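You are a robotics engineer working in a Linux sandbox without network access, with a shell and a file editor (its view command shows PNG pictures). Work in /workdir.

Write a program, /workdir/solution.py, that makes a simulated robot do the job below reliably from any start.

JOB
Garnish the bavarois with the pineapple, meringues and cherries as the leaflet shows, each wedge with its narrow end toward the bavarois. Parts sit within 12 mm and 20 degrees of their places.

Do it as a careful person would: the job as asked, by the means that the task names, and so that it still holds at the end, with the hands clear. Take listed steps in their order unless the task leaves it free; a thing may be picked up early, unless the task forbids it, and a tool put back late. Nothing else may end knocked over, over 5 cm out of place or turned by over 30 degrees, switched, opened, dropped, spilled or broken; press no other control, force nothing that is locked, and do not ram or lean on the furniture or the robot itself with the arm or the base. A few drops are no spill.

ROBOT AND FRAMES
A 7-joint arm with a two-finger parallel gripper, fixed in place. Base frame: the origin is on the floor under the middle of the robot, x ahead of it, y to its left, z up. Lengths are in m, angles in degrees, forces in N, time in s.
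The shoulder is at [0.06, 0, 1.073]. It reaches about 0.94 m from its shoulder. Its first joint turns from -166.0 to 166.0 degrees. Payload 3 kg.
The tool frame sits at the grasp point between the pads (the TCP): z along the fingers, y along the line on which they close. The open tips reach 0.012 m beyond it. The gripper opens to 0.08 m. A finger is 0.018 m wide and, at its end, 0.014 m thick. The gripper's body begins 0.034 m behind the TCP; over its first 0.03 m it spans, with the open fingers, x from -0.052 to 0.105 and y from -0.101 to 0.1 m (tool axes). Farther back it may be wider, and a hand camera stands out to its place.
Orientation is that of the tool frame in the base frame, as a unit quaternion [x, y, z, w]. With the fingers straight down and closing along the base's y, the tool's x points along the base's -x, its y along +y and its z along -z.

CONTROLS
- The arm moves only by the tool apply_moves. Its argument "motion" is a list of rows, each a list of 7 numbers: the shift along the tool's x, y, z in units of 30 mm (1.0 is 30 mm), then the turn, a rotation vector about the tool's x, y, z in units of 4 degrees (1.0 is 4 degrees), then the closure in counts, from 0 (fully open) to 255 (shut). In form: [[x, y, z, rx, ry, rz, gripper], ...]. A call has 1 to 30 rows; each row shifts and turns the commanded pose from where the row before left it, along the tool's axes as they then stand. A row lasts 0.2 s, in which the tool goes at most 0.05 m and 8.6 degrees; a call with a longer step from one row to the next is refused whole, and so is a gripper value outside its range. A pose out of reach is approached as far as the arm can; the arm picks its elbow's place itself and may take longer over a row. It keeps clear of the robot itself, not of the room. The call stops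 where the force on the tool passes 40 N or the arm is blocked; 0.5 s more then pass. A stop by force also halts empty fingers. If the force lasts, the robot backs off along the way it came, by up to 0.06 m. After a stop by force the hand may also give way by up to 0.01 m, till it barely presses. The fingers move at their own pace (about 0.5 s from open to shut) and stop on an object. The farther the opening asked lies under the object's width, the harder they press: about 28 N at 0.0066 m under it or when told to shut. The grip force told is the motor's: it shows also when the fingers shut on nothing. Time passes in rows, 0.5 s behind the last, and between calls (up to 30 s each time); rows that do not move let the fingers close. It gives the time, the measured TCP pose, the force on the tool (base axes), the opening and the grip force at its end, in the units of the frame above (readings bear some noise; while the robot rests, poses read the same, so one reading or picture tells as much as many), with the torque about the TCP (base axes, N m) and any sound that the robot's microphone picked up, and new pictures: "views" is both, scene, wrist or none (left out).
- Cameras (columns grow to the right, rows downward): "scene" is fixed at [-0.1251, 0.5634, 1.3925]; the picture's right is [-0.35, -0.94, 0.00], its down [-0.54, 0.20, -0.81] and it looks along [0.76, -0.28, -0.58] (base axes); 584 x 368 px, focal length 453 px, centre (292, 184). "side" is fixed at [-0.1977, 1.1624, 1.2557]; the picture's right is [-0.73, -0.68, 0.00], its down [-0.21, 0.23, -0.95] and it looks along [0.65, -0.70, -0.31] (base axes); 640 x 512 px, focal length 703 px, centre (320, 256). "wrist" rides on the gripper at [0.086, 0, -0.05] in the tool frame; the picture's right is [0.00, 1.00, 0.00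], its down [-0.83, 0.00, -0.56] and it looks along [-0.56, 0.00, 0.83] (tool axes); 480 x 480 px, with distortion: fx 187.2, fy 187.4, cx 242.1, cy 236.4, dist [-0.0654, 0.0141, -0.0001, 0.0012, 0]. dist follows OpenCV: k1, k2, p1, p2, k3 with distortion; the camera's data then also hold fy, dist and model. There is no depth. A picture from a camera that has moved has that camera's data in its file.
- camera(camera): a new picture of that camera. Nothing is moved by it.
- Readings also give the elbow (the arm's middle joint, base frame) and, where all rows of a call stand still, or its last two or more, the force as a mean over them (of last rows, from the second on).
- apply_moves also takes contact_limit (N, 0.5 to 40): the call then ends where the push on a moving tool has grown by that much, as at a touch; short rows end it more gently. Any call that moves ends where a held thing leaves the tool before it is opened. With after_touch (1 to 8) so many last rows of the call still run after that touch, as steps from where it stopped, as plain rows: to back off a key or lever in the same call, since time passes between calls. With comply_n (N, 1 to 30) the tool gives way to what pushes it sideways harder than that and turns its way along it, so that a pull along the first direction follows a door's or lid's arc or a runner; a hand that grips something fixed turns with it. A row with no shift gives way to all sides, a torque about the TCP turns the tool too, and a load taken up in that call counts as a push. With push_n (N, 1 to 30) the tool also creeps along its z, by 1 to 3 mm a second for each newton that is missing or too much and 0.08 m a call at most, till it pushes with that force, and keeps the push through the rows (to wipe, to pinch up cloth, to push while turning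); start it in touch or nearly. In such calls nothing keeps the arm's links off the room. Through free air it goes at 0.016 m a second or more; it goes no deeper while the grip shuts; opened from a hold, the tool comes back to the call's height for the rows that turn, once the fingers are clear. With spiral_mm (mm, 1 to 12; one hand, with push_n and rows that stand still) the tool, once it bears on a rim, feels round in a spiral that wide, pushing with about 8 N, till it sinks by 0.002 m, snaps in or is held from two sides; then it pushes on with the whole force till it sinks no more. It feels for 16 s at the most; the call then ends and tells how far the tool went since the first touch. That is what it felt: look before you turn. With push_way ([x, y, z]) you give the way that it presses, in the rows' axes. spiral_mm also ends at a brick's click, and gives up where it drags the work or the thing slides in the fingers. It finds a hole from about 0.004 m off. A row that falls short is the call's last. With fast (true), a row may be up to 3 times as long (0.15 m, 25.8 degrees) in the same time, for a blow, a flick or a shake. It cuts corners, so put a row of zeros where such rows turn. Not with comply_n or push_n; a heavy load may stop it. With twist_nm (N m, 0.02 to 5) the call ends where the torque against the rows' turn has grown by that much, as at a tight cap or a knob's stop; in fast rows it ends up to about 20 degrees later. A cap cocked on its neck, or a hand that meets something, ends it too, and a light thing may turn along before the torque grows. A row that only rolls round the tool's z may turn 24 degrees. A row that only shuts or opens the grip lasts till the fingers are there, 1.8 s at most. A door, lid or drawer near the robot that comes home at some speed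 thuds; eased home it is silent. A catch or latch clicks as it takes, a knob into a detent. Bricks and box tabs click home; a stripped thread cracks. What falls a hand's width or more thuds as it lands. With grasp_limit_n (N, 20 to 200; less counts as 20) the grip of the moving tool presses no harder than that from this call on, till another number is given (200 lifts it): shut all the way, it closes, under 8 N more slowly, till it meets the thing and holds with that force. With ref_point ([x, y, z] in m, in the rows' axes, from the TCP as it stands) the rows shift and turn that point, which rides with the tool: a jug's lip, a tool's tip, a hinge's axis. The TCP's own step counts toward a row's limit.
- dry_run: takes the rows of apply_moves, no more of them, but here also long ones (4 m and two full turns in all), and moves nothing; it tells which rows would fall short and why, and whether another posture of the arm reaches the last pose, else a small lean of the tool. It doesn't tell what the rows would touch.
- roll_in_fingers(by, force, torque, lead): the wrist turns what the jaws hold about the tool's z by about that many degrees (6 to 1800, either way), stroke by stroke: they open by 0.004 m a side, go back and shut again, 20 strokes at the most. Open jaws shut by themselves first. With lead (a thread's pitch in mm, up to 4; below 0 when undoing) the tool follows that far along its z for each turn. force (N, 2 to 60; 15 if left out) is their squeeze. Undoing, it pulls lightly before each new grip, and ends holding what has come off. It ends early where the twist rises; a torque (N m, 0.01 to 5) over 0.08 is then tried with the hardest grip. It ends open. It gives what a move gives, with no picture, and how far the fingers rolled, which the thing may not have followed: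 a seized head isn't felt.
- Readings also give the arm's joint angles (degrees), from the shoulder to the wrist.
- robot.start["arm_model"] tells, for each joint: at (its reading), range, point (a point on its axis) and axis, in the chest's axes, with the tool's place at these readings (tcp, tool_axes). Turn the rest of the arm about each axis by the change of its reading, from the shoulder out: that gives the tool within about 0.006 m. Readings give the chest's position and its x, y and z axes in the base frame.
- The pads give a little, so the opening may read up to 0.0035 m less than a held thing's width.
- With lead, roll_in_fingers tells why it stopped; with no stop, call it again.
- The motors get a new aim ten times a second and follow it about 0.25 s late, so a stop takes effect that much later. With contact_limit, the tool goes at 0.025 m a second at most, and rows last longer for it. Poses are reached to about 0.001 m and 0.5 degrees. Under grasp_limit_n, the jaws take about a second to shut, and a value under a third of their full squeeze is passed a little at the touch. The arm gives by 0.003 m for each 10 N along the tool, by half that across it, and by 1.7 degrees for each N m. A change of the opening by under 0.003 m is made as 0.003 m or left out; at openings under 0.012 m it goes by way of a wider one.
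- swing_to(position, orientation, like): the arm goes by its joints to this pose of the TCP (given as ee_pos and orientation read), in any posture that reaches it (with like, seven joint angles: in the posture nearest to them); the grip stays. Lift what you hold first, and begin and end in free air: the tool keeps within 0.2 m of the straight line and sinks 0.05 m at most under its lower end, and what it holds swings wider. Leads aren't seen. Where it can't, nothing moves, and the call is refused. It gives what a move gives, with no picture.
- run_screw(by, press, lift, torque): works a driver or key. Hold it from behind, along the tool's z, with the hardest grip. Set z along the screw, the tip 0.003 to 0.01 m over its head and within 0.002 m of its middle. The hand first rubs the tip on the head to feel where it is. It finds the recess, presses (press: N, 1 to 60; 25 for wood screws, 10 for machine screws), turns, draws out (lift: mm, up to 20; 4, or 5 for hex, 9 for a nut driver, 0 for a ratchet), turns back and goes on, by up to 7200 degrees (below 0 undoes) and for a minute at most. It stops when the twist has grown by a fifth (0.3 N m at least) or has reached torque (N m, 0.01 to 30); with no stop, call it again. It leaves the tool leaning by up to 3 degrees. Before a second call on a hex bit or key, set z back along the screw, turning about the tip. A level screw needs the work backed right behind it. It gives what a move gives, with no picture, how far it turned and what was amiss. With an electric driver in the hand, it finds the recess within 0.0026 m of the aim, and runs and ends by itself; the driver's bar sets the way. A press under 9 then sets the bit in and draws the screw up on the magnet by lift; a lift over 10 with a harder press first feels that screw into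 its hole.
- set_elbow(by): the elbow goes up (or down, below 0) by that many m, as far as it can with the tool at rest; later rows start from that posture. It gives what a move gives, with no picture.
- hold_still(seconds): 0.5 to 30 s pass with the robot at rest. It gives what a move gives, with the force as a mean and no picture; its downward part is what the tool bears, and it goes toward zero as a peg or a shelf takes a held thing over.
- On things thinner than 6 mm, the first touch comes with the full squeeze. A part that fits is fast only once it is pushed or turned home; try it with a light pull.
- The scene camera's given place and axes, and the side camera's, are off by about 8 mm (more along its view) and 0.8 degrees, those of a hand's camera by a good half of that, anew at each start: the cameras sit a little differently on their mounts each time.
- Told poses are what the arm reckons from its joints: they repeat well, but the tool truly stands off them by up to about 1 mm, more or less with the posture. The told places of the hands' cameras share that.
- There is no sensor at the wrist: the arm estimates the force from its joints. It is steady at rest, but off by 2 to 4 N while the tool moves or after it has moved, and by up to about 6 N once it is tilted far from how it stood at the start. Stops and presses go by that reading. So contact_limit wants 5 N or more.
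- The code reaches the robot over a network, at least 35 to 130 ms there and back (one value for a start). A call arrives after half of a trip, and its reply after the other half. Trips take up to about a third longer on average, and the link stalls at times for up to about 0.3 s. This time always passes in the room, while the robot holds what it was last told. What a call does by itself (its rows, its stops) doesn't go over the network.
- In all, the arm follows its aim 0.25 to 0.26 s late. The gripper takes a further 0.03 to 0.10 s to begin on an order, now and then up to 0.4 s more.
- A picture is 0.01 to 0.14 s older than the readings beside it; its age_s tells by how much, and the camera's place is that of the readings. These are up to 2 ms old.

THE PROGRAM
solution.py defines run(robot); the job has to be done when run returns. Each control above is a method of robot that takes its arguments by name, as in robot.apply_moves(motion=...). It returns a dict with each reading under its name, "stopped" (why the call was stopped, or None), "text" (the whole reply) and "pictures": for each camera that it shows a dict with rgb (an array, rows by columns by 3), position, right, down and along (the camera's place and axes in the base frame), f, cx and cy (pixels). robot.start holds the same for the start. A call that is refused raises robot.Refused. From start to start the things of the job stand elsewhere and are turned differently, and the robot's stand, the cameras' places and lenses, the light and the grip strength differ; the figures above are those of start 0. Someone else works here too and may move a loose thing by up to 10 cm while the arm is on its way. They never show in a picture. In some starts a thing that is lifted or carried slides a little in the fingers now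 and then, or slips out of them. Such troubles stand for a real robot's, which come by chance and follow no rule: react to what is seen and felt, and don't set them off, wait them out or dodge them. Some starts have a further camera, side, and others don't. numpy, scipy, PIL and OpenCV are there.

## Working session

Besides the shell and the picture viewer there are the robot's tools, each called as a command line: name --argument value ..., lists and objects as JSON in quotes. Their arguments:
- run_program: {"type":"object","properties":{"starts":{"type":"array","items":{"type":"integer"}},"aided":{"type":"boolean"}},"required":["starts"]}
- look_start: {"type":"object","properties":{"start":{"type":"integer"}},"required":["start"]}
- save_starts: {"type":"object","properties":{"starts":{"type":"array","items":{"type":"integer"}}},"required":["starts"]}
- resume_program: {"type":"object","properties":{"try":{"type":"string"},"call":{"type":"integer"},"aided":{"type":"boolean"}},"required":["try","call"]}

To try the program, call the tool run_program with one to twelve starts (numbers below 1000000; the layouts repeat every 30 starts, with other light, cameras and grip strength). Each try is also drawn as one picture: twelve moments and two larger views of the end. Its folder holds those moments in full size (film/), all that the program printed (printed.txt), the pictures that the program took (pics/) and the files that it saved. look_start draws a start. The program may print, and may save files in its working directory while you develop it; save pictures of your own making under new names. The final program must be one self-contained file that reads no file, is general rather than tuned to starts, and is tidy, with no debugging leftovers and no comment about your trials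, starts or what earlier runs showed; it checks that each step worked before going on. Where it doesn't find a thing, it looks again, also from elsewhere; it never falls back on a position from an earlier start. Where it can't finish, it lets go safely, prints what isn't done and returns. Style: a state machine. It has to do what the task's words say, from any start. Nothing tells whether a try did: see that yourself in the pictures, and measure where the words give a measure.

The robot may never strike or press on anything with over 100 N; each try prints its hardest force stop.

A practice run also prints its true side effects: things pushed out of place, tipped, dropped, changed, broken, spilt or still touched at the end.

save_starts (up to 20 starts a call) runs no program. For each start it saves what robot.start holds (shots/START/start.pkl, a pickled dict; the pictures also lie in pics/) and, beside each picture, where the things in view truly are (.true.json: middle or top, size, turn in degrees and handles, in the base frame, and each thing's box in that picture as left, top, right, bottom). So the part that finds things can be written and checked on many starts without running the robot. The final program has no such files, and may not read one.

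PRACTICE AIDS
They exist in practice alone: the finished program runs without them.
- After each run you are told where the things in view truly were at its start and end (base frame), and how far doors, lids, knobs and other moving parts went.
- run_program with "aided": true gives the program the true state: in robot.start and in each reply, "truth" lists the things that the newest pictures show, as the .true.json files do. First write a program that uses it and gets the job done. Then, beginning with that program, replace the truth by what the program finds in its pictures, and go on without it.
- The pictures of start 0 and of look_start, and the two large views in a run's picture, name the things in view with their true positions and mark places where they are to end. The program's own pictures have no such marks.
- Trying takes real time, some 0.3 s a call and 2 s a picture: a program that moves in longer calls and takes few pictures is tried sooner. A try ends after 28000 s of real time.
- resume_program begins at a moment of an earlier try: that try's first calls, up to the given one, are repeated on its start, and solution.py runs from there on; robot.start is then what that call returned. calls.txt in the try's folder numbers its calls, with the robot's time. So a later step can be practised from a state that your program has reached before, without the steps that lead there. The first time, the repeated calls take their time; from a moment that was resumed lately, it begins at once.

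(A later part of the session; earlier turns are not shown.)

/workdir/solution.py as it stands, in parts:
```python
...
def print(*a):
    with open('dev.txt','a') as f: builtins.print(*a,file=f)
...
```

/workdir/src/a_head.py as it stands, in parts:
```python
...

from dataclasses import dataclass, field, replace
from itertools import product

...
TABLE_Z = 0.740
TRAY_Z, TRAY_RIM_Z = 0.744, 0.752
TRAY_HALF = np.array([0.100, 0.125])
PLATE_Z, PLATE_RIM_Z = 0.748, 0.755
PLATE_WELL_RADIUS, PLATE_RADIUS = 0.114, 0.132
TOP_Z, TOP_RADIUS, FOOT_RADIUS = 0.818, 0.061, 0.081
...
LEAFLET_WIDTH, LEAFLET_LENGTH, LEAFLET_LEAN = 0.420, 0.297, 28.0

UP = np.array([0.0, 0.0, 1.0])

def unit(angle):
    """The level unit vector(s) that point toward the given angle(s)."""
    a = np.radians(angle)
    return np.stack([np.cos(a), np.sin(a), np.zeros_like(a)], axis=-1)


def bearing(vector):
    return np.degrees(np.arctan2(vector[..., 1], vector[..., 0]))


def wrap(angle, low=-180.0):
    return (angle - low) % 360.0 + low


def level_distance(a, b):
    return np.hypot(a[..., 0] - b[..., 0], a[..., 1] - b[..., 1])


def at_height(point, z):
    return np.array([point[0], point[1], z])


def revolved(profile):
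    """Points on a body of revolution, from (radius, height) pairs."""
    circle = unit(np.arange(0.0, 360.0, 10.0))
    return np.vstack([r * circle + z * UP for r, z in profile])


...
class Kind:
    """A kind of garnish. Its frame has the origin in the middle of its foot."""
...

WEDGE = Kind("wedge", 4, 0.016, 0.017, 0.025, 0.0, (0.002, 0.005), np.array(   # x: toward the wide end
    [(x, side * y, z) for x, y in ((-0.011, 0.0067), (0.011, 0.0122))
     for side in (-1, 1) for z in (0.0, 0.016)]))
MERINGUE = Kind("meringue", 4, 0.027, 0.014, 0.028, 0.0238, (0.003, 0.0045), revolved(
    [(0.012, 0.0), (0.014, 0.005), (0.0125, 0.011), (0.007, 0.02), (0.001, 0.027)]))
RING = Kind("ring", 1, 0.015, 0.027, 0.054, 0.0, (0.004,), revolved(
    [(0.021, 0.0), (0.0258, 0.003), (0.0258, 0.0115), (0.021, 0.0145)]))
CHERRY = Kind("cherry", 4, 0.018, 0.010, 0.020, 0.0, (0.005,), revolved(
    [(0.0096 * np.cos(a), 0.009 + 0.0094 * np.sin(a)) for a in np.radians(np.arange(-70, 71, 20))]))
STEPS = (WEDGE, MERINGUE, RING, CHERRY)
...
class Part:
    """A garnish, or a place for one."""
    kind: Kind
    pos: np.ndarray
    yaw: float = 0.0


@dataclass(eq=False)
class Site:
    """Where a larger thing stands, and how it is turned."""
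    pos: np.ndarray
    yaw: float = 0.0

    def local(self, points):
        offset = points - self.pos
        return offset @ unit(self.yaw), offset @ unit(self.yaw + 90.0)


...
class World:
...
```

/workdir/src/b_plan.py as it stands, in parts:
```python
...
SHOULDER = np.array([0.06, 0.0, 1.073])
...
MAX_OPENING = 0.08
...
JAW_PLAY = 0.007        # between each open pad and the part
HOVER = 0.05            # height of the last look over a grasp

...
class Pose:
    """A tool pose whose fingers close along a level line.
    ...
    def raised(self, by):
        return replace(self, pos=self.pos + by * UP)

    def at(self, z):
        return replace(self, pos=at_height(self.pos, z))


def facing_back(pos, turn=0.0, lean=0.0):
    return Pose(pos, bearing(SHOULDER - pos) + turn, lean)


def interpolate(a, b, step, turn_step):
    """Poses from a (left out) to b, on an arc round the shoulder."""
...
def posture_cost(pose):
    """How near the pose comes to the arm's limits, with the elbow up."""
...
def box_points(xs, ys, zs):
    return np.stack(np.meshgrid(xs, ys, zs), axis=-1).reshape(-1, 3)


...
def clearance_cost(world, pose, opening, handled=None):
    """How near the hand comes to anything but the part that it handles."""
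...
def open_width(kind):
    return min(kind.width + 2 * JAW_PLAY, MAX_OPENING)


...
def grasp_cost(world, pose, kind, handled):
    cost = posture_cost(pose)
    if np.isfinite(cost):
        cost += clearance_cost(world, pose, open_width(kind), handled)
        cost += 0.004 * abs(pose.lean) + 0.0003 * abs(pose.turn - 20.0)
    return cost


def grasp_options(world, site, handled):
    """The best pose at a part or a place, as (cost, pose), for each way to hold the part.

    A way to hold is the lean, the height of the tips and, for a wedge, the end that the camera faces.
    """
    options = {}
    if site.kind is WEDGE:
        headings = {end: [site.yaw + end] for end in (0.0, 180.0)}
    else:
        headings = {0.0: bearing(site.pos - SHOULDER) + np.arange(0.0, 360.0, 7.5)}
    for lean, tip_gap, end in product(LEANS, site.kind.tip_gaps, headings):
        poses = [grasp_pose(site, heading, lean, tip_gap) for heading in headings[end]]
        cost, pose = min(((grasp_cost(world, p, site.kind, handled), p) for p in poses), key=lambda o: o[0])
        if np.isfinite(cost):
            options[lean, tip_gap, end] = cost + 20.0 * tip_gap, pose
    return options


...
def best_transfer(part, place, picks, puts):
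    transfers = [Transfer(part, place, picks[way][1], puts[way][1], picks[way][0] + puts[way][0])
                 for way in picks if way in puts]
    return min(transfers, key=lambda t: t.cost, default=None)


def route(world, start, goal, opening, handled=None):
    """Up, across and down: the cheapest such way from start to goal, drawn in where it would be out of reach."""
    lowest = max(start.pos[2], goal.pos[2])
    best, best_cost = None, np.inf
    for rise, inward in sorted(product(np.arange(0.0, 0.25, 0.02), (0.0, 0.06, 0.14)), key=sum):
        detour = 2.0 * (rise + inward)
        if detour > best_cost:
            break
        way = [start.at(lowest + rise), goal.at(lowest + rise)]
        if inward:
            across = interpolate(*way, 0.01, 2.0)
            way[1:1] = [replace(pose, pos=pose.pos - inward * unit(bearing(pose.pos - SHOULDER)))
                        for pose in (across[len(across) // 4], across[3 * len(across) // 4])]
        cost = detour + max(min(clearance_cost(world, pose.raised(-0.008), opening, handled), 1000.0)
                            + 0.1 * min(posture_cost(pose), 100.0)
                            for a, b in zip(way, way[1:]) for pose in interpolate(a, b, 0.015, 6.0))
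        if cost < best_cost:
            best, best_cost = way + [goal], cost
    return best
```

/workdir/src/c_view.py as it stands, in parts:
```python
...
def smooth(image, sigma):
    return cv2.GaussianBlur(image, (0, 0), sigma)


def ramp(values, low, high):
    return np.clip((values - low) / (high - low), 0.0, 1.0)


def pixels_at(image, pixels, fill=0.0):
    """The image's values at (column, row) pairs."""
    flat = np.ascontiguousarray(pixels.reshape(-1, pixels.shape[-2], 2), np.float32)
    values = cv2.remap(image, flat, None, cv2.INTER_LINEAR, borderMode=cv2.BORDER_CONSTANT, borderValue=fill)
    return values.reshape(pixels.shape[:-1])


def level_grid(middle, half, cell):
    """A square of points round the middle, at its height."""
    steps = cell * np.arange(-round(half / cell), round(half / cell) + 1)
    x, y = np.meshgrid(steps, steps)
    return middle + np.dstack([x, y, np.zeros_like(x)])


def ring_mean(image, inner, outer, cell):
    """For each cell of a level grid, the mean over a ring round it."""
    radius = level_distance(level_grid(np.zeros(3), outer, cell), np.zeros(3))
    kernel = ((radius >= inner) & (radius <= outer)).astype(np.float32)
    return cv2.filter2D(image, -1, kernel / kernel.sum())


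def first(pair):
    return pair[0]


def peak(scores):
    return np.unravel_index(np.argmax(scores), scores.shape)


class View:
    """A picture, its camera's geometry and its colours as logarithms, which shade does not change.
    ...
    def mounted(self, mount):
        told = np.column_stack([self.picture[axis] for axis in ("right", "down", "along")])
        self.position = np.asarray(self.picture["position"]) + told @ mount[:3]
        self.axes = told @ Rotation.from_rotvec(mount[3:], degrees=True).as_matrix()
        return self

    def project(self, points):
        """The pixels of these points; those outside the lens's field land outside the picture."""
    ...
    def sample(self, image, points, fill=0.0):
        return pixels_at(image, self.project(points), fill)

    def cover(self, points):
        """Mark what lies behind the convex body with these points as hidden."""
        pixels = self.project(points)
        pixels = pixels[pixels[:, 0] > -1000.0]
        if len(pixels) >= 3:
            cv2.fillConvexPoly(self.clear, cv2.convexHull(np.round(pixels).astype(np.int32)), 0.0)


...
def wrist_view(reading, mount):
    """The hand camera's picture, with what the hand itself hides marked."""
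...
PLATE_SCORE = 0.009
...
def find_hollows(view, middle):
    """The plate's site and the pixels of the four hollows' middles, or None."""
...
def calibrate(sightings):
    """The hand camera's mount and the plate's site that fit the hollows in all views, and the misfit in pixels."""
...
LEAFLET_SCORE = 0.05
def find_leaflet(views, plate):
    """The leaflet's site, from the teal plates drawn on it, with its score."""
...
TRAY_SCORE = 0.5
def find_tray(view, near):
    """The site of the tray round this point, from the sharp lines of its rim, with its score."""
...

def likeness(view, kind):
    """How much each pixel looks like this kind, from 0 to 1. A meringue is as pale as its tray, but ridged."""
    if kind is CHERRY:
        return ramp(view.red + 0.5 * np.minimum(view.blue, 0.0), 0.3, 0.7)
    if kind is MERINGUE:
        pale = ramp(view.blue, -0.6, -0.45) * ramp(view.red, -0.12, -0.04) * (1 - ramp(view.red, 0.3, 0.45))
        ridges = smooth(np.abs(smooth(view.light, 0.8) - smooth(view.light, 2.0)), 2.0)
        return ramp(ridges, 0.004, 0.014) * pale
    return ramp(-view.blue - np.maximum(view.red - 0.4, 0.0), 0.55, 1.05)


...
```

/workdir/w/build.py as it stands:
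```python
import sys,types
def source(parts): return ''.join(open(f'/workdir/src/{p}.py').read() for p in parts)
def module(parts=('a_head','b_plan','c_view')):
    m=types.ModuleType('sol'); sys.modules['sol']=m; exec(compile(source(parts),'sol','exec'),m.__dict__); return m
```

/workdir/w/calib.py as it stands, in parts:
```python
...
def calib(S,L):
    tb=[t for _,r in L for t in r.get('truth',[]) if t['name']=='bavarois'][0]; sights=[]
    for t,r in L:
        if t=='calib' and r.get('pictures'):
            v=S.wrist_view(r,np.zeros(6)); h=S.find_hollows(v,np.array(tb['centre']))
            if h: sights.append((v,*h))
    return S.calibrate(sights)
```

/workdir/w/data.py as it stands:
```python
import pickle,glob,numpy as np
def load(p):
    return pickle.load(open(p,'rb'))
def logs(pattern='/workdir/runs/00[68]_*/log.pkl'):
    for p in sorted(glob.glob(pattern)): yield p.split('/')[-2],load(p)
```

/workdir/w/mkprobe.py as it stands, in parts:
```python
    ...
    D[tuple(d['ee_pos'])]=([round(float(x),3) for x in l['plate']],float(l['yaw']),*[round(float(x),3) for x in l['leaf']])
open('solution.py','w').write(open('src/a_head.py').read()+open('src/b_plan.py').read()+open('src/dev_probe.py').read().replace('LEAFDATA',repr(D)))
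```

View /tmp/m.png

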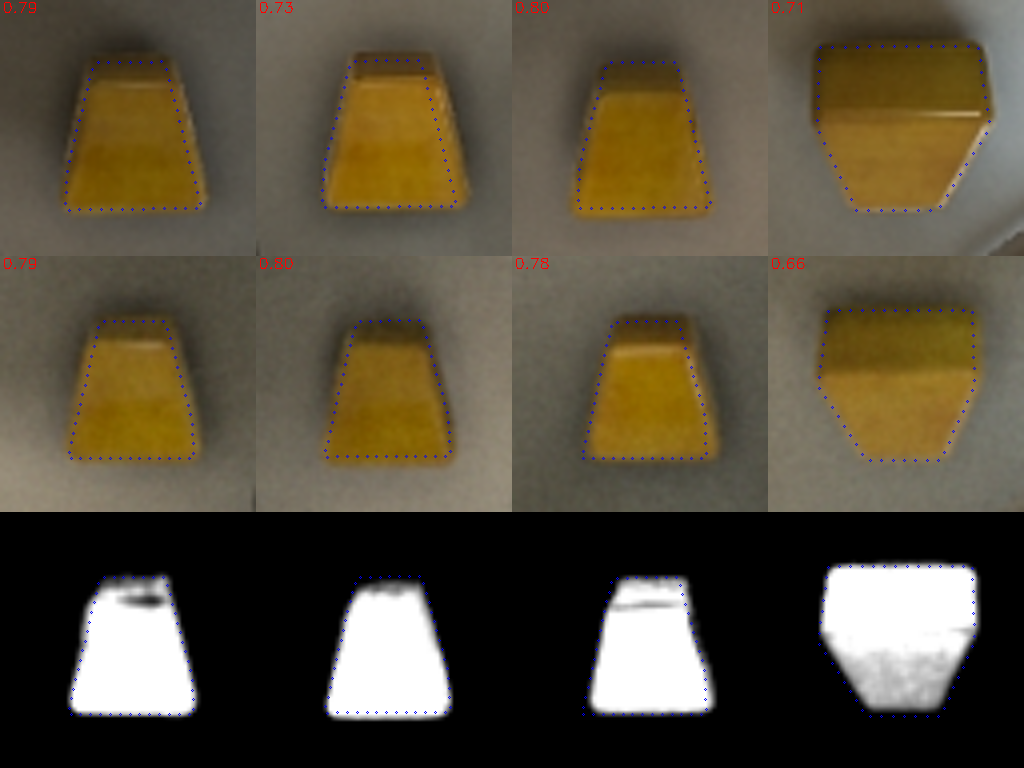

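```bash
cd /workdir; df -h /workdir | tail -1; python3 - <<'E'
s=open('src/a_head.py').read()
s=s.replace("from dataclasses import dataclass, field, replace\n","from collections import Counter\nfrom dataclasses import dataclass, field, replace\nfrom enum import Enum, auto\n")
s=s.replace('RING = Kind("ring", 1, 0.015, 0.027, 0.054','RING = Kind("ring", 1, 0.015, 0.027, 0.052')
s=s.replace("0.025, 0.0, (0.002, 0.005), np.array","0.025, 0.0, (0.002, 0.005, 0.0095), np.array")
s=s.replace("UP = np.array([0.0, 0.0, 1.0])","PLACE_SLACK, TURN_SLACK = 0.007, 12.0       # well inside the 12 mm and 20 degrees allowed\n\nUP = np.array([0.0, 0.0, 1.0])")
s=s.replace('''    yaw: float = 0.0


@dataclass(eq=False)
class Site:''','''    yaw: float = 0.0

    def matches(self, other, slack=PLACE_SLACK, turn_slack=TURN_SLACK):
        return (other.kind is self.kind and np.linalg.norm(other.pos - self.pos) < slack
                and (self.kind is not WEDGE or abs(wrap(other.yaw - self.yaw)) < turn_slack))


@dataclass(eq=False)
class Site:''')
s+='''
    def open_places(self, kind):
        return [place for place in self.places(kind) if not any(map(place.matches, self.parts))]

    def loose_parts(self, kind):
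        return [part for part in self.parts if part.kind is kind and not any(map(part.matches, self.places(kind)))]

    def missing(self, kind):
        return kind.count - sum(part.kind is kind for part in self.parts)

    def floor_under(self, point):
        """The height of the plate, tray or table at this point."""
        radius = level_distance(point, self.plate.pos)
        if radius < PLATE_RADIUS:
            return np.interp(radius, [PLATE_WELL_RADIUS - 0.005, PLATE_RADIUS], [PLATE_Z, PLATE_RIM_Z])
        return TRAY_Z if any((np.abs(tray.local(point)) < TRAY_HALF).all() for tray in self.trays) else TABLE_Z
'''
open('src/a_head.py','w').write(s)

s=open('src/b_plan.py').read()
s=s.replace("HOVER = 0.05            # height of the last look over a grasp","HOVER = 0.055           # height of the look over a grasp\nCAMERA = np.array([0.086, 0.0, -0.05])")
s=s.replace("for end in (0.0, 180.0)}","for end in (0.0, 90.0, 180.0, 270.0)}").replace("for a wedge, the end that the camera faces","for a wedge, the side that the camera faces").replace("options[lean, tip_gap, end] = cost + 20.0 * tip_gap, pose","options[lean, tip_gap, end] = cost + 6000.0 * tip_gap ** 2, pose")
s=s.replace('''def route(''','''def relay_transfer(world, part, place, picks, puts):
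    """A move to a free spot on a tray, from which the part can be taken the way its place needs."""
    spots = [tray.pos + x * unit(tray.yaw) + y * unit(tray.yaw + 90.0) for tray in world.trays
             for x, y in product(np.linspace(-0.045, 0.045, 3), np.linspace(-0.07, 0.07, 5))]
    spots = [spot for spot in spots if all(other is part or level_distance(other.pos, spot) > other.kind.radius + 0.025
                                           for other in world.parts)]
    relays = []
    for spot in sorted(spots, key=lambda spot: level_distance(spot, part.pos))[:8]:
        for turn in (0.0, 90.0, 180.0, 270.0) if part.kind is WEDGE else (0.0,):
            stop = Part(part.kind, spot, part.yaw + turn)
            options = grasp_options(world, stop, part)
            there, onward = best_transfer(part, stop, picks, options), best_transfer(stop, place, options, puts)
            if there and onward:
                relays.append(replace(there, cost=there.cost + onward.cost))
    return min(relays, key=lambda t: t.cost, default=None)


def plan_transfer(world, kind):
    """The next move of a loose part of this kind toward an open place, or None."""
    parts, places = world.loose_parts(kind), world.open_places(kind)
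    astray = next(((part, place) for part, place in product(parts, places)
                   if np.linalg.norm(part.pos - place.pos) < 0.045), None)
    if astray:
        parts, places = [astray[0]], [astray[1]]
    if not parts:
        return None
    picks = [grasp_options(world, part, part) for part in parts]
    puts = [grasp_options(world, place, astray and astray[0]) for place in places]
    transfers = [[best_transfer(part, place, pick, put) for place, put in zip(places, puts)]
                 for part, pick in zip(parts, picks)]
    costs = np.array([[t.cost if t else 50.0 if pick else 100.0 for t in row] for row, pick in zip(transfers, picks)])
    i, j = min(zip(*linear_sum_assignment(costs)), key=lambda pair: costs[pair])
    if costs[i, j] > 2.0:
        relay = relay_transfer(world, parts[i], places[j], picks[i], puts[j])
        if relay and relay.cost + 0.3 < costs[i, j]:
            return relay
    return transfers[i][j]


def vantage(world, current, target, height):
    """A pose with the camera so high over the target, or as near to that as the arm gets."""
    outward = unit(bearing(target - SHOULDER))
    options = []
    for turn, lean, short in product(np.arange(-60.0, 181.0, 30.0), (5.0, 15.0, 25.0), (0.0, 0.04, 0.1, 0.2, 0.35)):
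        pose = facing_back(target - short * outward + height * UP, turn, lean)
        pose = replace(pose, pos=pose.pos - pose.axes @ CAMERA)
        cost = posture_cost(pose) + clearance_cost(world, pose, MAX_OPENING)
        options.append((cost + 15.0 * short + 0.02 * abs(lean - 15.0) + 0.001 * abs(pose.turn - current.turn), pose))
    cost, pose = min(options, key=lambda option: option[0])
    return pose if np.isfinite(cost) else None


def route(''')
open('src/b_plan.py','w').write(s)

s=open('src/c_view.py').read()
a=s.index("def likeness(")
s=s[:a]+'''PART_SCORES = {WEDGE: 0.45, MERINGUE: 0.2, RING: 0.4, CHERRY: 0.35}
SIGHT = 0.34        # parts are made out up to this far from the camera


def paleness(view):
    return ramp(view.blue, -0.65, -0.5) * ramp(view.red, -0.14, -0.06) * (1 - ramp(view.red, 0.35, 0.5))


def likeness(view, kind):
    """How much each pixel looks like this kind, from 0 to 1. A meringue is as pale as its tray, but ridged."""
    if kind is CHERRY:
        return ramp(view.red + 0.5 * np.minimum(view.blue, 0.0), 0.3, 0.7)
    if kind is MERINGUE:
        ridges = smooth(np.abs(smooth(view.light, 0.8) - smooth(view.light, 2.0)), 2.0)
        return ramp(ridges, 0.004, 0.014) * paleness(view)
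    yellow = -view.blue - np.maximum(view.red - 0.4, 0.0)
    ground = cv2.morphologyEx(smooth(yellow, 1.5), cv2.MORPH_OPEN, np.ones((81, 81)))
    return ramp(yellow - np.clip(ground, 0.15, 0.6), 0.25, 0.65)


def outline(view, part, count=48):
    """Evenly spread pixels on the part's outline, and the outward normals there."""
    points = part.pos + part.kind.hull @ Rotation.from_euler("z", part.yaw, degrees=True).as_matrix().T
    corners = cv2.convexHull(view.project(points).astype(np.float32))[:, 0]
    sides = np.roll(corners, -1, axis=0) - corners
    lengths = np.linalg.norm(sides, axis=1) + 1e-9
    ends = np.cumsum(lengths)
    spread = (np.arange(count) + 0.5) / count * ends[-1]
    side = np.searchsorted(ends, spread)
    forward = sides[side] / lengths[side, None]
    pixels = corners[side] + forward * (spread - ends[side] + lengths[side])[:, None]
    return pixels, forward @ [[0.0, -1.0], [1.0, 0.0]]


def outline_scores(view, image, part, shifts, gap):
    """For each shift of the part, how well the picture shows its outline there, from 0 to 1."""
    pixels, normals = outline(view, part)
    middle = part.pos + part.kind.height / 2 * UP
    pixels = pixels + (view.project(middle + shifts) - view.project(middle))[..., None, :]

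    def across(channel, out):
        return pixels_at(channel, pixels + out * normals)

    def edge(out):
        steps = [weight * (across(channel, out - 1.3) - across(channel, out + 1.3))
                 for weight, channel in ((1.0, view.light), (CW, view.red), (CW, view.blue))]
        return np.tanh(np.linalg.norm(steps, axis=0) / SC)

    if part.kind is MERINGUE:
        marks = (edge(IN - 0.8) + edge(IN + 0.8)) / 2 - BG * edge(OUT)
    else:
        marks = sum(across(image, -out) - across(image, out) for out in (gap, 2 * gap)) / 2
    seen = across(view.clear, 0.0)
    return (marks * seen).sum(axis=-1) / np.maximum(seen.sum(axis=-1), 0.75 * len(normals))
CW,SC,BG,OUT,IN=2.0,0.15,0.7,3.5,-0.5

def fit_part(view, image, part):
    """The part moved and turned to where its outline fits best, with its score."""
    def fits(part, turns, half, step, gap):
        shifts = level_grid(np.zeros(3), half, step)
        for turn in turns if part.kind is WEDGE else [0.0]:
            scores = outline_scores(view, image, replace(part, yaw=part.yaw + turn), shifts, gap)
            yield scores.max(), Part(part.kind, part.pos + shifts[peak(scores)], wrap(part.yaw + turn))

    rough = sorted(fits(part, np.arange(0.0, 360.0, 8.0), 0.008, 0.001, 1.5), key=first, reverse=True)
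    starts = []
    for _, guess in rough:
        if len(starts) < 4 and all(abs(wrap(guess.yaw - other.yaw)) > 30.0 for other in starts):
            starts.append(guess)
    return max((fit for guess in starts for fit in fits(guess, np.arange(-7.5, 8.0, 1.5), 0.0018, 0.0003, 1.0)), key=first)


def find_parts(view, kind, middle, half, floor=None):
    """Parts of this kind near middle, as (score, part). floor gives the height on which they stand, else middle's."""
    cell = 0.0015
    image = likeness(view, kind) * view.clear
    grid = level_grid(middle, half + 0.04, cell)
    plan = view.sample(image, grid + 0.45 * kind.height * UP)
    size = kind.width / 2
    hole = 0.45 * size if kind is RING else 0.0
    blobs = ring_mean(plan, hole, size, cell) - 0.7 * ring_mean(plan, 1.5 * size, 1.5 * size + 0.006, cell)
    tops = (blobs >= cv2.dilate(blobs, np.ones((11, 11)))) & (blobs > 0.2) & (level_distance(grid, middle) < half)
    found = []
    for pos in grid[tops][np.argsort(-blobs[tops])[:16]]:
        score, part = fit_part(view, image, Part(kind, at_height(pos, floor(pos)) if floor else pos))
        if kind is MERINGUE:
            core = part.pos + 0.5 * kind.hull + 0.005 * UP
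            score *= ramp(view.sample(paleness(view) * view.clear, core).mean(), 0.4, 0.8)
        if score > PART_SCORES[kind]:
            found.append((score, part))
    return found


def in_plain_sight(view, part):
    offset = part.pos - view.position
    if np.linalg.norm(offset) > SIGHT or np.hypot(*offset[:2]) > -1.5 * offset[2]:
        return False
    return view.sample(view.clear, part.pos + 1.1 * part.kind.hull).mean() > 0.9


def observe(world, view):
    """Bring the world's parts into line with a picture of the hand's camera; gives the parts that it shows."""
    below = at_height(view.position, TRAY_Z)
    reach = np.sqrt(max(SIGHT ** 2 - (view.position[2] - TRAY_Z) ** 2, 0.0))
    top = at_height(world.plate.pos, TOP_Z)
    if world.leaflet:
        view.cover(leaflet_points(world.leaflet))
    found, known = [], [part for part in world.parts if part.pos[2] > TOP_Z - 0.01 and in_plain_sight(view, part)]
    if view.position[2] > TOP_Z + 0.04:
        found += [fit for kind in STEPS for fit in find_parts(view, kind, top - SEAT[kind] * UP, TOP_RADIUS - 0.004)]
    view.cover(world.plate.pos + revolved([(FOOT_RADIUS - 0.002, PLATE_Z), (TOP_RADIUS + 0.001, TOP_Z)]))
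    for _, part in found:
        view.cover(part.pos + 1.1 * part.kind.hull)
    known += [part for part in world.parts if part.pos[2] < TOP_Z - 0.01 and in_plain_sight(view, part)]
    found += [(score, part) for kind in STEPS for score, part in find_parts(view, kind, below, reach, world.floor_under)
              if in_plain_sight(view, part)]

    shown = []
    for _, part in sorted(found, key=lambda fit: (fit[1].kind is not RING, fit[1].kind is MERINGUE, -fit[0])):
        if sum(other.kind is part.kind for other in shown) < part.kind.count and not any(overlap(part, o) for o in shown):
            shown.append(part)
    parts = list(shown)
    for part in world.parts:
        if (part not in known and not any(overlap(part, other) for other in shown)
                and sum(other.kind is part.kind for other in parts) <= part.kind.count):
            parts.append(part)
    world.parts = parts
    return shown
SEAT = {WEDGE: 0, MERINGUE: 0, RING: 0, CHERRY: 0.004}


def overlap(a, b):
    return np.linalg.norm(a.pos - b.pos) < 0.35 * (a.kind.width + b.kind.width)


def leaflet_points(leaflet):
    lean = np.radians(LEAFLET_LEAN)
    upward = np.sin(lean) * unit(leaflet.yaw + 90.0) + np.cos(lean) * UP
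    face = box_points(np.linspace(-0.5, 0.5, 15) * (LEAFLET_WIDTH + 0.01), np.linspace(0.0, LEAFLET_LENGTH, 11), [0.0])
    return leaflet.pos + face[:, :1] * unit(leaflet.yaw) + face[:, 1:2] * upward
'''
open('src/c_view.py','w').write(s)
E
cat > src/d_job.py <<'E'


# --------------------------------------------------------------------------
# Driving the robot
# --------------------------------------------------------------------------

FIRM_GRIP, NO_GRIP_LIMIT = 20, 200
TOUCH = 8.0


class Hand:
    """Moves the tool through Poses, works the grip and takes the hand camera's pictures."""

    def __init__(self, robot):
        self.robot, self.reading = robot, robot.start
        self.closure, self.grip_limit = 0, FIRM_GRIP
        self.mount = np.zeros(6)
        self.aim_pos, self.aim_axes = self.measured()

    def measured(self):
        return np.array(self.reading["ee_pos"], float), Rotation.from_quat(self.reading["orientation"]).as_matrix()

    @property
    def pose(self):
        _, y, z = self.aim_axes.T
        heading = bearing(y) + 90.0
        return Pose(self.aim_pos, heading, np.degrees(np.arctan2(z @ unit(heading), -z[2])))

    @property
    def opening(self):
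        return self.reading["opening"]

    def still_row(self):
        return [0.0] * 6 + [self.closure]

    def send(self, rows, **options):
        for start in range(0, len(rows), 30):
            self.reading = self.robot.apply_moves(motion=rows[start:start + 30], grasp_limit_n=self.grip_limit, **options)
            if self.reading["stopped"]:
                self.aim_pos, self.aim_axes = self.measured()
                return False
        return True

    def move(self, way, step=0.035, **options):
        """Go through these poses; tells whether the last was reached."""
        rows, pos, axes = [], self.aim_pos, self.aim_axes
        for start, goal in zip([self.pose] + way, way):
            for pose in interpolate(start, goal, step, 7.0):
                turn = Rotation.from_matrix(axes.T @ pose.axes).as_rotvec(degrees=True)
                rows.append([*map(float, axes.T @ (pose.pos - pos) / 0.03), *map(float, turn / 4.0), self.closure])
                pos, axes = pose.pos, pose.axes
        if not self.send(rows + [self.still_row()], **options):
            return False
        true_pos, true_axes = self.measured()
        miss, skew = np.linalg.norm(true_pos - pos), np.degrees(Rotation.from_matrix(true_axes.T @ axes).magnitude())
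        self.aim_pos, self.aim_axes = (true_pos, true_axes) if miss > 0.0015 or skew > 0.8 else (pos, axes)
        return miss < 0.004 and skew < 2.5

    def ask_opening(self, opening):
        """The fingers go to this opening during the next call."""
        self.closure = int(round(255 * (1 - opening / MAX_OPENING)))

    def grip(self, opening):
        self.ask_opening(opening)
        return self.send([self.still_row()] * 2)

    def close_on(self, kind):
        """Firm parts are held with the limited force. A brittle one is pinched by the opening, which is truer without it."""
        self.grip_limit = NO_GRIP_LIMIT if kind.squeeze_to else FIRM_GRIP
        self.grip(kind.squeeze_to)

    def holds(self, kind):
        return kind.width - 0.009 < self.opening < kind.width + 0.005 and self.reading["grasp_force"] > 1.5

    def look(self):
        picture = self.robot.camera(camera="wrist")["pictures"]
        return wrist_view({**self.reading, "pictures": picture}, self.mount)


# --------------------------------------------------------------------------
# The job
# --------------------------------------------------------------------------

class State(Enum):
    FIND_PLATE = auto()
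    MEASURE_PLATE = auto()
    FIND_TRAYS = auto()
    CHOOSE = auto()
    SEARCH = auto()
    APPROACH = auto()
    ALIGN = auto()
    GRASP = auto()
    CARRY = auto()
    PLACE = auto()
    INSPECT = auto()
    RECOVER = auto()
    FINISH = auto()
    DONE = auto()


MAX_VISITS = {State.FIND_PLATE: 3, State.FIND_TRAYS: 3, State.SEARCH: 12, State.APPROACH: 60,
              State.GRASP: 30, State.RECOVER: 15, State.INSPECT: 60}
SAFE_Z = 1.08                   # over everything on the table
TRAY_VIEW, PLATE_VIEW = 0.20, 0.27      # camera heights


class Job:
    """Each state is a method of the same name that gives the next state."""

    def __init__(self, robot):
        self.robot, self.hand, self.world = robot, Hand(robot), World()
        self.visits = Counter()
        self.kind = None            # of the step in hand
        self.transfer = None
        self.last_seen = None       # where a part that went missing was last
        self.searched = False       # whether a search has failed since the last move of a part
        self.overview = None

    def run(self):
        state = State.FIND_PLATE
        while state is not State.DONE:
            self.visits[state] += 1
            if self.visits[state] > MAX_VISITS.get(state, np.inf):
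                state = State.FINISH
            try:
                state = getattr(self, state.name.lower())()
            except self.robot.Refused as refusal:
                print(f"The robot refused a call: {refusal}")
                state = State.DONE if state is State.FINISH else State.FINISH

    # ---- Moving and looking

    def travel(self, goal, opening, handled=None):
        return self.hand.move(route(self.world, self.hand.pose, goal, opening, handled))

    def look_from_afar(self, target, turn=0.0):
        self.hand.ask_opening(MAX_OPENING)
        goal = facing_back(at_height(target, SAFE_Z) - 0.16 * unit(bearing(target - SHOULDER)), turn)
        self.hand.move([self.hand.pose.at(max(SAFE_Z, self.hand.pose.pos[2])), goal])
        return self.hand.look()

    def look_down_at(self, target, height):
        """The picture from over this point, or None if the camera can't get there."""
        pose = vantage(self.world, self.hand.pose, at_height(target, TRAY_Z), height)
        if pose is None:
            return None
        self.travel(pose, self.hand.opening)
        return self.hand.look()

    def sight_part(self, slack, turn_slack):
        """Look, and give the part of the transfer as it lies now, if that is about where it was."""
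        self.last_seen = self.transfer.part.pos
        shown = observe(self.world, self.hand.look())
        return next((part for part in shown if part.matches(self.transfer.part, slack, turn_slack)), None)

    def aim_at(self, part):
        """Shift the grasp along with a better measure of its part; tells whether it is still free."""
        old, pick = self.transfer.part, self.transfer.pick
        turn = wrap(part.yaw - old.yaw) if part.kind is WEDGE else 0.0
        pick = Pose(pick.pos + part.pos - old.pos, pick.heading + turn, pick.lean)
        self.transfer = replace(self.transfer, part=part, pick=pick)
        return np.isfinite(grasp_cost(self.world, pick, part.kind, part))

    # ---- Getting to know the table

    def find_plate(self):
        seen = [find_plate(View(picture), SHOULDER, 0.95) for picture in self.robot.start["pictures"].values()]
        guesses = [middle for score, middle in sorted(seen, key=first, reverse=True) if score > PLATE_SCORE]
        for guess in guesses + [SHOULDER + 0.6 * unit(a) for a in (0.0, 45.0, 90.0, -45.0, -90.0)]:
            view = self.look_from_afar(guess)
            score, middle = find_plate(view, guess, 0.3)
            if score > PLATE_SCORE and level_distance(middle, guess) > 0.08:
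                view = self.look_from_afar(middle)
                score, middle = find_plate(view, middle, 0.08)
            if score > PLATE_SCORE:
                self.world.plate, self.overview = Site(middle), view
                self.locate_leaflet()
                return State.MEASURE_PLATE
        return State.FINISH

    def locate_leaflet(self):
        for turn in (0.0, 40.0, -40.0):
            view = self.look_from_afar(self.world.plate.pos, turn) if turn else self.overview
            score, site = find_leaflet([view], self.world.plate)
            if score > LEAFLET_SCORE:
                self.world.leaflet = site
                return

    def measure_plate(self):
        """See the hollows from all sides, which also tells how the hand's camera truly sits."""
        sightings = []
        for turn, z in ((-80.0, 0.90), (0.0, 0.93), (90.0, 0.88), (180.0, 0.91)):
            self.travel(facing_back(at_height(self.world.plate.pos, z), turn), MAX_OPENING)
            view = self.hand.look()
            hollows = find_hollows(view, self.world.plate.pos)
            if hollows:
                sightings.append((view, *hollows))
        if len(sightings) >= 3:
            mount, site, misfit = calibrate(sightings)
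            if misfit < 1.0:
                self.hand.mount, self.world.plate = mount, site
                self.overview.mounted(mount)
                return State.FIND_TRAYS
        return State.FIND_PLATE

    def find_trays(self):
        """Each tray is looked for where the overview shows most of its garnishes."""
        world = self.world
        for hint in tray_hints(world, self.overview):
            if len(world.trays) == 2 or any(level_distance(hint, tray.pos) < 0.16 for tray in world.trays):
                continue
            view = self.look_down_at(hint, TRAY_VIEW + 0.04)
            score, tray = find_tray(view, hint) if view else (0.0, None)
            if score > TRAY_SCORE:
                world.trays.append(tray)
                observe(world, self.look_down_at(tray.pos, TRAY_VIEW) or view)
        if len(world.trays) == 2:
            return State.CHOOSE
        self.overview = self.look_from_afar(world.plate.pos, 50.0 * (-1) ** self.visits[State.FIND_TRAYS])
        return State.FIND_TRAYS

    # ---- Garnishing

    def choose(self):
        self.kind = next((kind for kind in STEPS if self.world.open_places(kind)), None)
        if self.kind is None:
            return State.FINISH
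        if self.world.missing(self.kind) > 0 and not self.searched:
            return State.SEARCH
        self.transfer = plan_transfer(self.world, self.kind)
        return State.APPROACH if self.transfer else State.FINISH

    def search(self):
        """Look for a missing part: where it was last, on the plate and the trays, then all round."""
        world = self.world
        middle = world.plate.pos
        near = [] if self.last_seen is None else [(self.last_seen, TRAY_VIEW), (self.last_seen, 0.15)]
        trays = [(tray.pos, TRAY_VIEW) for tray in world.trays]
        sides = [(middle + 0.12 * unit(a), 0.17) for a in world.plate.yaw + np.arange(22.5, 360.0, 90.0)]
        table = [(middle + r * unit(a), PLATE_VIEW) for r in (0.25, 0.45) for a in np.arange(0.0, 360.0, 45.0)]
        for target, height in near + trays + sides + table:
            view = self.look_down_at(target, height) if level_distance(target, SHOULDER) > 0.25 else None
            if view:
                observe(world, view)
            if world.missing(self.kind) <= 0:
                return State.CHOOSE
        self.searched = True
        return State.CHOOSE

    def approach(self):
        opening = open_width(self.kind)
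        self.hand.ask_opening(opening)
        if not self.travel(self.transfer.pick.raised(HOVER), opening):
            return State.RECOVER
        part = self.sight_part(0.006, 10.0)
        if part is None or part not in self.world.loose_parts(self.kind) or not self.aim_at(part):
            return State.CHOOSE
        return State.ALIGN

    def align(self):
        """From just over the part, check that it still lies where the last look showed it."""
        if not self.hand.move([self.transfer.pick.raised(self.kind.height + 0.004)], 0.015):
            return State.RECOVER
        before = self.transfer.part
        part = self.sight_part(0.004, 6.0)
        if part is not None:
            part.pos = (part.pos + before.pos) / 2
            if self.aim_at(part):
                return State.GRASP
        self.hand.move([self.hand.pose.raised(0.03)], 0.015)
        return State.CHOOSE

    def grasp(self):
        hand, pick = self.hand, self.transfer.pick
        if not hand.move([pick], 0.004, contact_limit=TOUCH):
            return State.RECOVER
        hand.close_on(self.kind)
        if not hand.holds(self.kind):
            return State.RECOVER
        self.world.parts.remove(self.transfer.part)
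        self.searched = False
        lifted = hand.move([pick.raised(0.025)], 0.012)
        return State.CARRY if lifted and hand.holds(self.kind) else State.RECOVER

    def carry(self):
        arrived = self.travel(self.transfer.put.raised(0.025), self.kind.width)
        return State.PLACE if arrived and self.hand.holds(self.kind) else State.RECOVER

    def place(self):
        hand, put = self.hand, self.transfer.put
        hand.look()
        hand.move([put.raised(0.001)], 0.003, contact_limit=TOUCH)
        hand.grip(open_width(self.kind))
        self.last_seen = self.transfer.place.pos
        self.world.parts.append(replace(self.transfer.place))
        hand.move([hand.pose.raised(0.04)], 0.015)
        return State.INSPECT

    def inspect(self):
        """From over the plate, check where it stands and where every part on it lies."""
        world = self.world
        view = self.look_down_at(world.plate.pos, PLATE_VIEW)
        score, middle = find_plate(view, world.plate.pos, 0.15)
        if score > PLATE_SCORE and level_distance(middle, world.plate.pos) > 0.009:
            hollows = find_hollows(view, middle)
            world.plate = hollows[0] if hollows else Site(middle, world.plate.yaw)
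            return State.INSPECT
        observe(world, view)
        if level_distance(self.last_seen, world.plate.pos) > PLATE_RADIUS:
            observe(world, self.look_down_at(self.last_seen, TRAY_VIEW) or view)
        return State.CHOOSE

    def recover(self):
        """After a stop, a failed grip or a slip: set down what is still held, rise and look again."""
        self.let_go()
        self.last_seen = self.hand.pose.pos
        view = self.look_down_at(self.last_seen, TRAY_VIEW)
        if view:
            observe(self.world, view)
        return State.CHOOSE

    def let_go(self):
        hand = self.hand
        if self.transfer and hand.holds(self.kind):
            pick = self.transfer.pick
            if level_distance(hand.pose.pos, pick.pos) > 0.005:
                self.travel(pick.raised(0.025), self.kind.width)
            hand.move([pick.raised(0.001)], 0.003, contact_limit=TOUCH)
        hand.grip(open_width(self.kind) if self.kind else MAX_OPENING)
        hand.move([hand.pose.raised(0.04)], 0.015)

    def finish(self):
        """Leave the hand empty and clear of everything, and say what isn't done."""
        if self.world.plate is None:
            print("Not done: the bavarois was not found.")
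            return State.DONE
        if self.kind and self.hand.holds(self.kind):
            self.let_go()
        if self.hand.pose.pos[2] < TOP_Z + 0.1:
            self.travel(facing_back(at_height(self.world.plate.pos, TOP_Z + 0.15)), self.hand.opening)
        undone = [f"{len(places)} of {kind.count} ({kind.name})" for kind in STEPS
                  if (places := self.world.open_places(kind))]
        print("Not done; still to be placed: " + ", ".join(undone) + "." if undone else "The bavarois is garnished.")
        return State.DONE


def run(robot):
    Job(robot).run()
E
cat >> src/c_view.py <<'E'


def tray_hints(world, view):
    """Points on the table round which a distant picture shows most pineapple or cherries, the best first."""
    view.cover(world.plate.pos + revolved([(PLATE_RADIUS, PLATE_Z), (TOP_RADIUS, TOP_Z)]))
    if world.leaflet:
        view.cover(leaflet_points(world.leaflet))
    hints = []
    for kind in (WEDGE, CHERRY):
        points = np.array([part.pos for _, part in find_parts(view, kind, at_height(world.plate.pos, TRAY_Z), 0.55)])
        for point in points:
            company = level_distance(points, point) < 0.14
            hints.append((company.sum(), points[company].mean(axis=0)))
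    return [point for _, point in sorted(hints, key=first, reverse=True)]
E
cat > src/dev_wrap.py <<'E'


import pickle, builtins, traceback
_NAMES={'pineapple wedge':WEDGE,'meringue':MERINGUE,'pineapple ring':RING,'cocktail cherry':CHERRY}
_TAG={'find_plate':'overview','measure_plate':'calib','find_trays':'tray','approach':'hover','align':'near','inspect':'check','place':'carry'}
def _p(*a):
    with open('dev.txt','a') as f: builtins.print(*a,file=f)
class _Proxy:
    def __init__(s,robot): s._r=robot; s.start=robot.start; s.Refused=robot.Refused; s.log=[('start',robot.start)]; s.tag=''; s.truth=robot.start.get('truth',[]); s.last=robot.start
    def __getattr__(s,name):
        def call(**kw):
            r=getattr(s._r,name)(**kw)
            if name=='camera': r={**{k:v for k,v in s.last.items()},**{k:v for k,v in r.items() if v is not None}}
            else: s.last=r
            s.truth=r.get('truth',s.truth); s.log.append((s.tag,r))
            odd=[l for l in r['text'].split('\n') if l.split(':')[0] not in s.start and not l.startswith(('joints allow','mean force'))]
            if name!='camera' and (r.get('stopped') or odd): _p('   !',s.tag,r.get('clock'),r.get('ee_pos'),r.get('ft_force'),r.get('opening'),r.get('grasp_force'),odd)
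            return r
        return call
def run(robot):
    px=_Proxy(robot); job=Job(px)
    def near(kind,pos):
        c=[t for t in px.truth if _NAMES.get(t['name']) is kind]
        return min(c,key=lambda t:np.linalg.norm(np.array(t['centre'])-pos),default=None)
    def err(part):
        t=near(part.kind,part.pos)
        if t is None: return '-'
        return '%s%s%s'%((1000*(t['centre']-part.pos)[:2]).round(1),' y%.0f'%wrap(t['yaw']-part.yaw) if part.kind is WEDGE else '',' tilt%d'%t['tilt'] if t['tilt']>4 else '')
    def wrapf(name,f):
        def g():
            px.tag=_TAG.get(name,name); n0=len(px.log); nxt=f(); t=job.transfer; x=''; h=job.hand
            if name=='choose' and nxt is State.APPROACH: x='%s %s -> %s cost %.2f lean %d h %.1f turn %d %d'%(t.part.kind.name,t.part.pos.round(3),t.place.pos.round(3),t.cost,t.pick.lean,1000*(t.pick.pos[2]-t.part.pos[2]),t.pick.turn,t.put.turn)
            if name in('approach','align'): x='err '+err(t.part)
            if name in('grasp','carry'):
                th=near(job.kind,h.measured()[0])
                x='open %.1f/%.1f'%(1000*h.opening,h.reading['grasp_force'])+(' rel %s tilt %d'%((h.measured()[1].T@(th['centre']-h.measured()[0])*1000).round(1),th['tilt']) if th else '')
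            if name=='inspect': x='placed '+err(t.place)
            if name=='measure_plate': x='mount %s %s'%((1000*h.mount[:3]).round(1),h.mount[3:].round(2))
            if name in('find_trays','search','inspect','recover','approach','align'): x+=' n '+''.join(str(k.count-job.world.missing(k)) for k in STEPS)
            _p('%5.0f %4d %-8s> %-8s %s'%(h.reading['clock'],n0,name[:8],nxt.name[:8].lower(),x)); return nxt
        return g
    for st in State:
        if hasattr(job,st.name.lower()): setattr(job,st.name.lower(),wrapf(st.name.lower(),getattr(job,st.name.lower())))
    try: job.run()
    finally: pickle.dump(px.log,open('log.pkl','wb'))
E
cat > w/mk.py <<'E'
import sys; sys.path.insert(0,'/workdir/w')
from build import source
P=['a_head','b_plan','c_view','d_job']+([] if 'final' in sys.argv else ['dev_wrap'])
s=source(P); compile(s,'solution.py','exec'); open('/workdir/solution.py','w').write(s); print(len(s.split('\n')),'lines')
E
sed -i "s/PART_SCORES/PART_SCORES/" w/t_parts.py; python3 w/t_parts.py; python3 w/mk.py
cat > /tmp/a.py <<'E'
import sys,time; sys.path.insert(0,'/workdir/w')
from data import *; from build import *; from calib import calib
S=module()
for name,L in logs():
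    mount,site,e=calib(S,L); w=S.World(site); ov=S.wrist_view(L[1][1],mount); w.leaflet=S.find_leaflet([ov],site)[1]
    t0=time.time(); H=S.tray_hints(w,ov); print(name,len(H),[h[:2].round(2).tolist() for h in H[::4]],'%.1fs'%(time.time()-t0),end=' ')
    for r in [r for t,r in L if t=='tray']:
        t0=time.time(); sh=S.observe(w,S.wrist_view(r,mount)); print(''.join(p.kind.name[0] for p in sh),'%.1fs'%(time.time()-t0),end=' ')
    print()
E
python3 /tmp/a.py
```

```text
/dev/vda        252G  2.1G   80G   3% /
cherry    away   n  16 miss  0 score min 0.45 med 0.71  err med 0.9 p90 1.7 max 2.2  yaw med 0.0 max 0.0
cherry    hover  n  16 miss  0 score min 0.90 med 0.94  err med 1.0 p90 1.6 max 2.6  yaw med 0.0 max 0.0
cherry    tray   n  20 miss  0 score min 0.96 med 0.97  err med 1.5 p90 1.9 max 2.0  yaw med 0.0 max 0.0
meringue  away   n  11 miss  0 score min 0.34 med 0.47  err med 1.9 p90 3.4 max 4.2  yaw med 0.0 max 0.0
meringue  check  n   1 miss  0 score min 0.42 med 0.42  err med 5.8 p90 5.8 max 5.8  yaw med 0.0 max 0.0
meringue  hover  n  17 miss  0 score min 0.36 med 0.47  err med 1.2 p90 2.6 max 6.1  yaw med 0.0 max 0.0
meringue  tray   n  20 miss  1 score min 0.31 med 0.55  err med 2.3 p90 4.0 max 5.2  yaw med 0.0 max 0.0
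ring      away   n   5 miss  0 score min 0.55 med 0.68  err med 1.0 p90 1.5 max 1.6  yaw med 0.0 max 0.0
ring      hover  n   5 miss  0 score min 0.46 med 0.51  err med 1.8 p90 3.3 max 3.4  yaw med 0.0 max 0.0
ring      tray   n   5 miss  0 score min 0.84 med 0.88  err med 1.8 p90 2.9 max 3.5  yaw med 0.0 max 0.0
wedge     away   n  20 miss  0 score min 0.51 med 0.72  err med 1.3 p90 1.6 max 2.4  yaw med 1.0 max 6.5
wedge     check  n  24 miss  7 score min 0.51 med 0.73  err med 1.6 p90 2.9 max 3.8  yaw med 0.5 max 2.5
wedge     hover  n  20 miss  0 score min 0.60 med 0.76  err med 0.9 p90 1.8 max 2.7  yaw med 1.0 max 104.0
wedge     tray   n  20 miss  0 score min 0.67 med 0.89  err med 1.1 p90 2.4 max 3.2  yaw med 1.5 max 4.0
1220 lines
006_start25 8 [[0.42, 0.0], [0.41, -0.55]] 0.6s rwwwwmmmm 0.6s ccccmmmm 0.2s 
008_start15 8 [[0.39, 0.5], [0.79, 0.08]] 0.6s rwwwwmmmm 0.7s ccccmmmm 0.2s 
008_start20 9 [[0.03, 0.57], [0.65, 0.48], [0.03, 0.61]] 0.6s rwwwwmmmm 0.6s ccccmmmm 0.2s 
008_start22 8 [[0.02, 0.53], [0.57, 0.49]] 0.6s rwwwwmmmm 0.6s ccccmmmm 1.2s 
008_start4 10 [[0.02, 0.52], [0.02, 0.56], [0.63, 0.47]] 0.8s rwwwwmmmm 0.6s ccccmmmm 0.2s 
```

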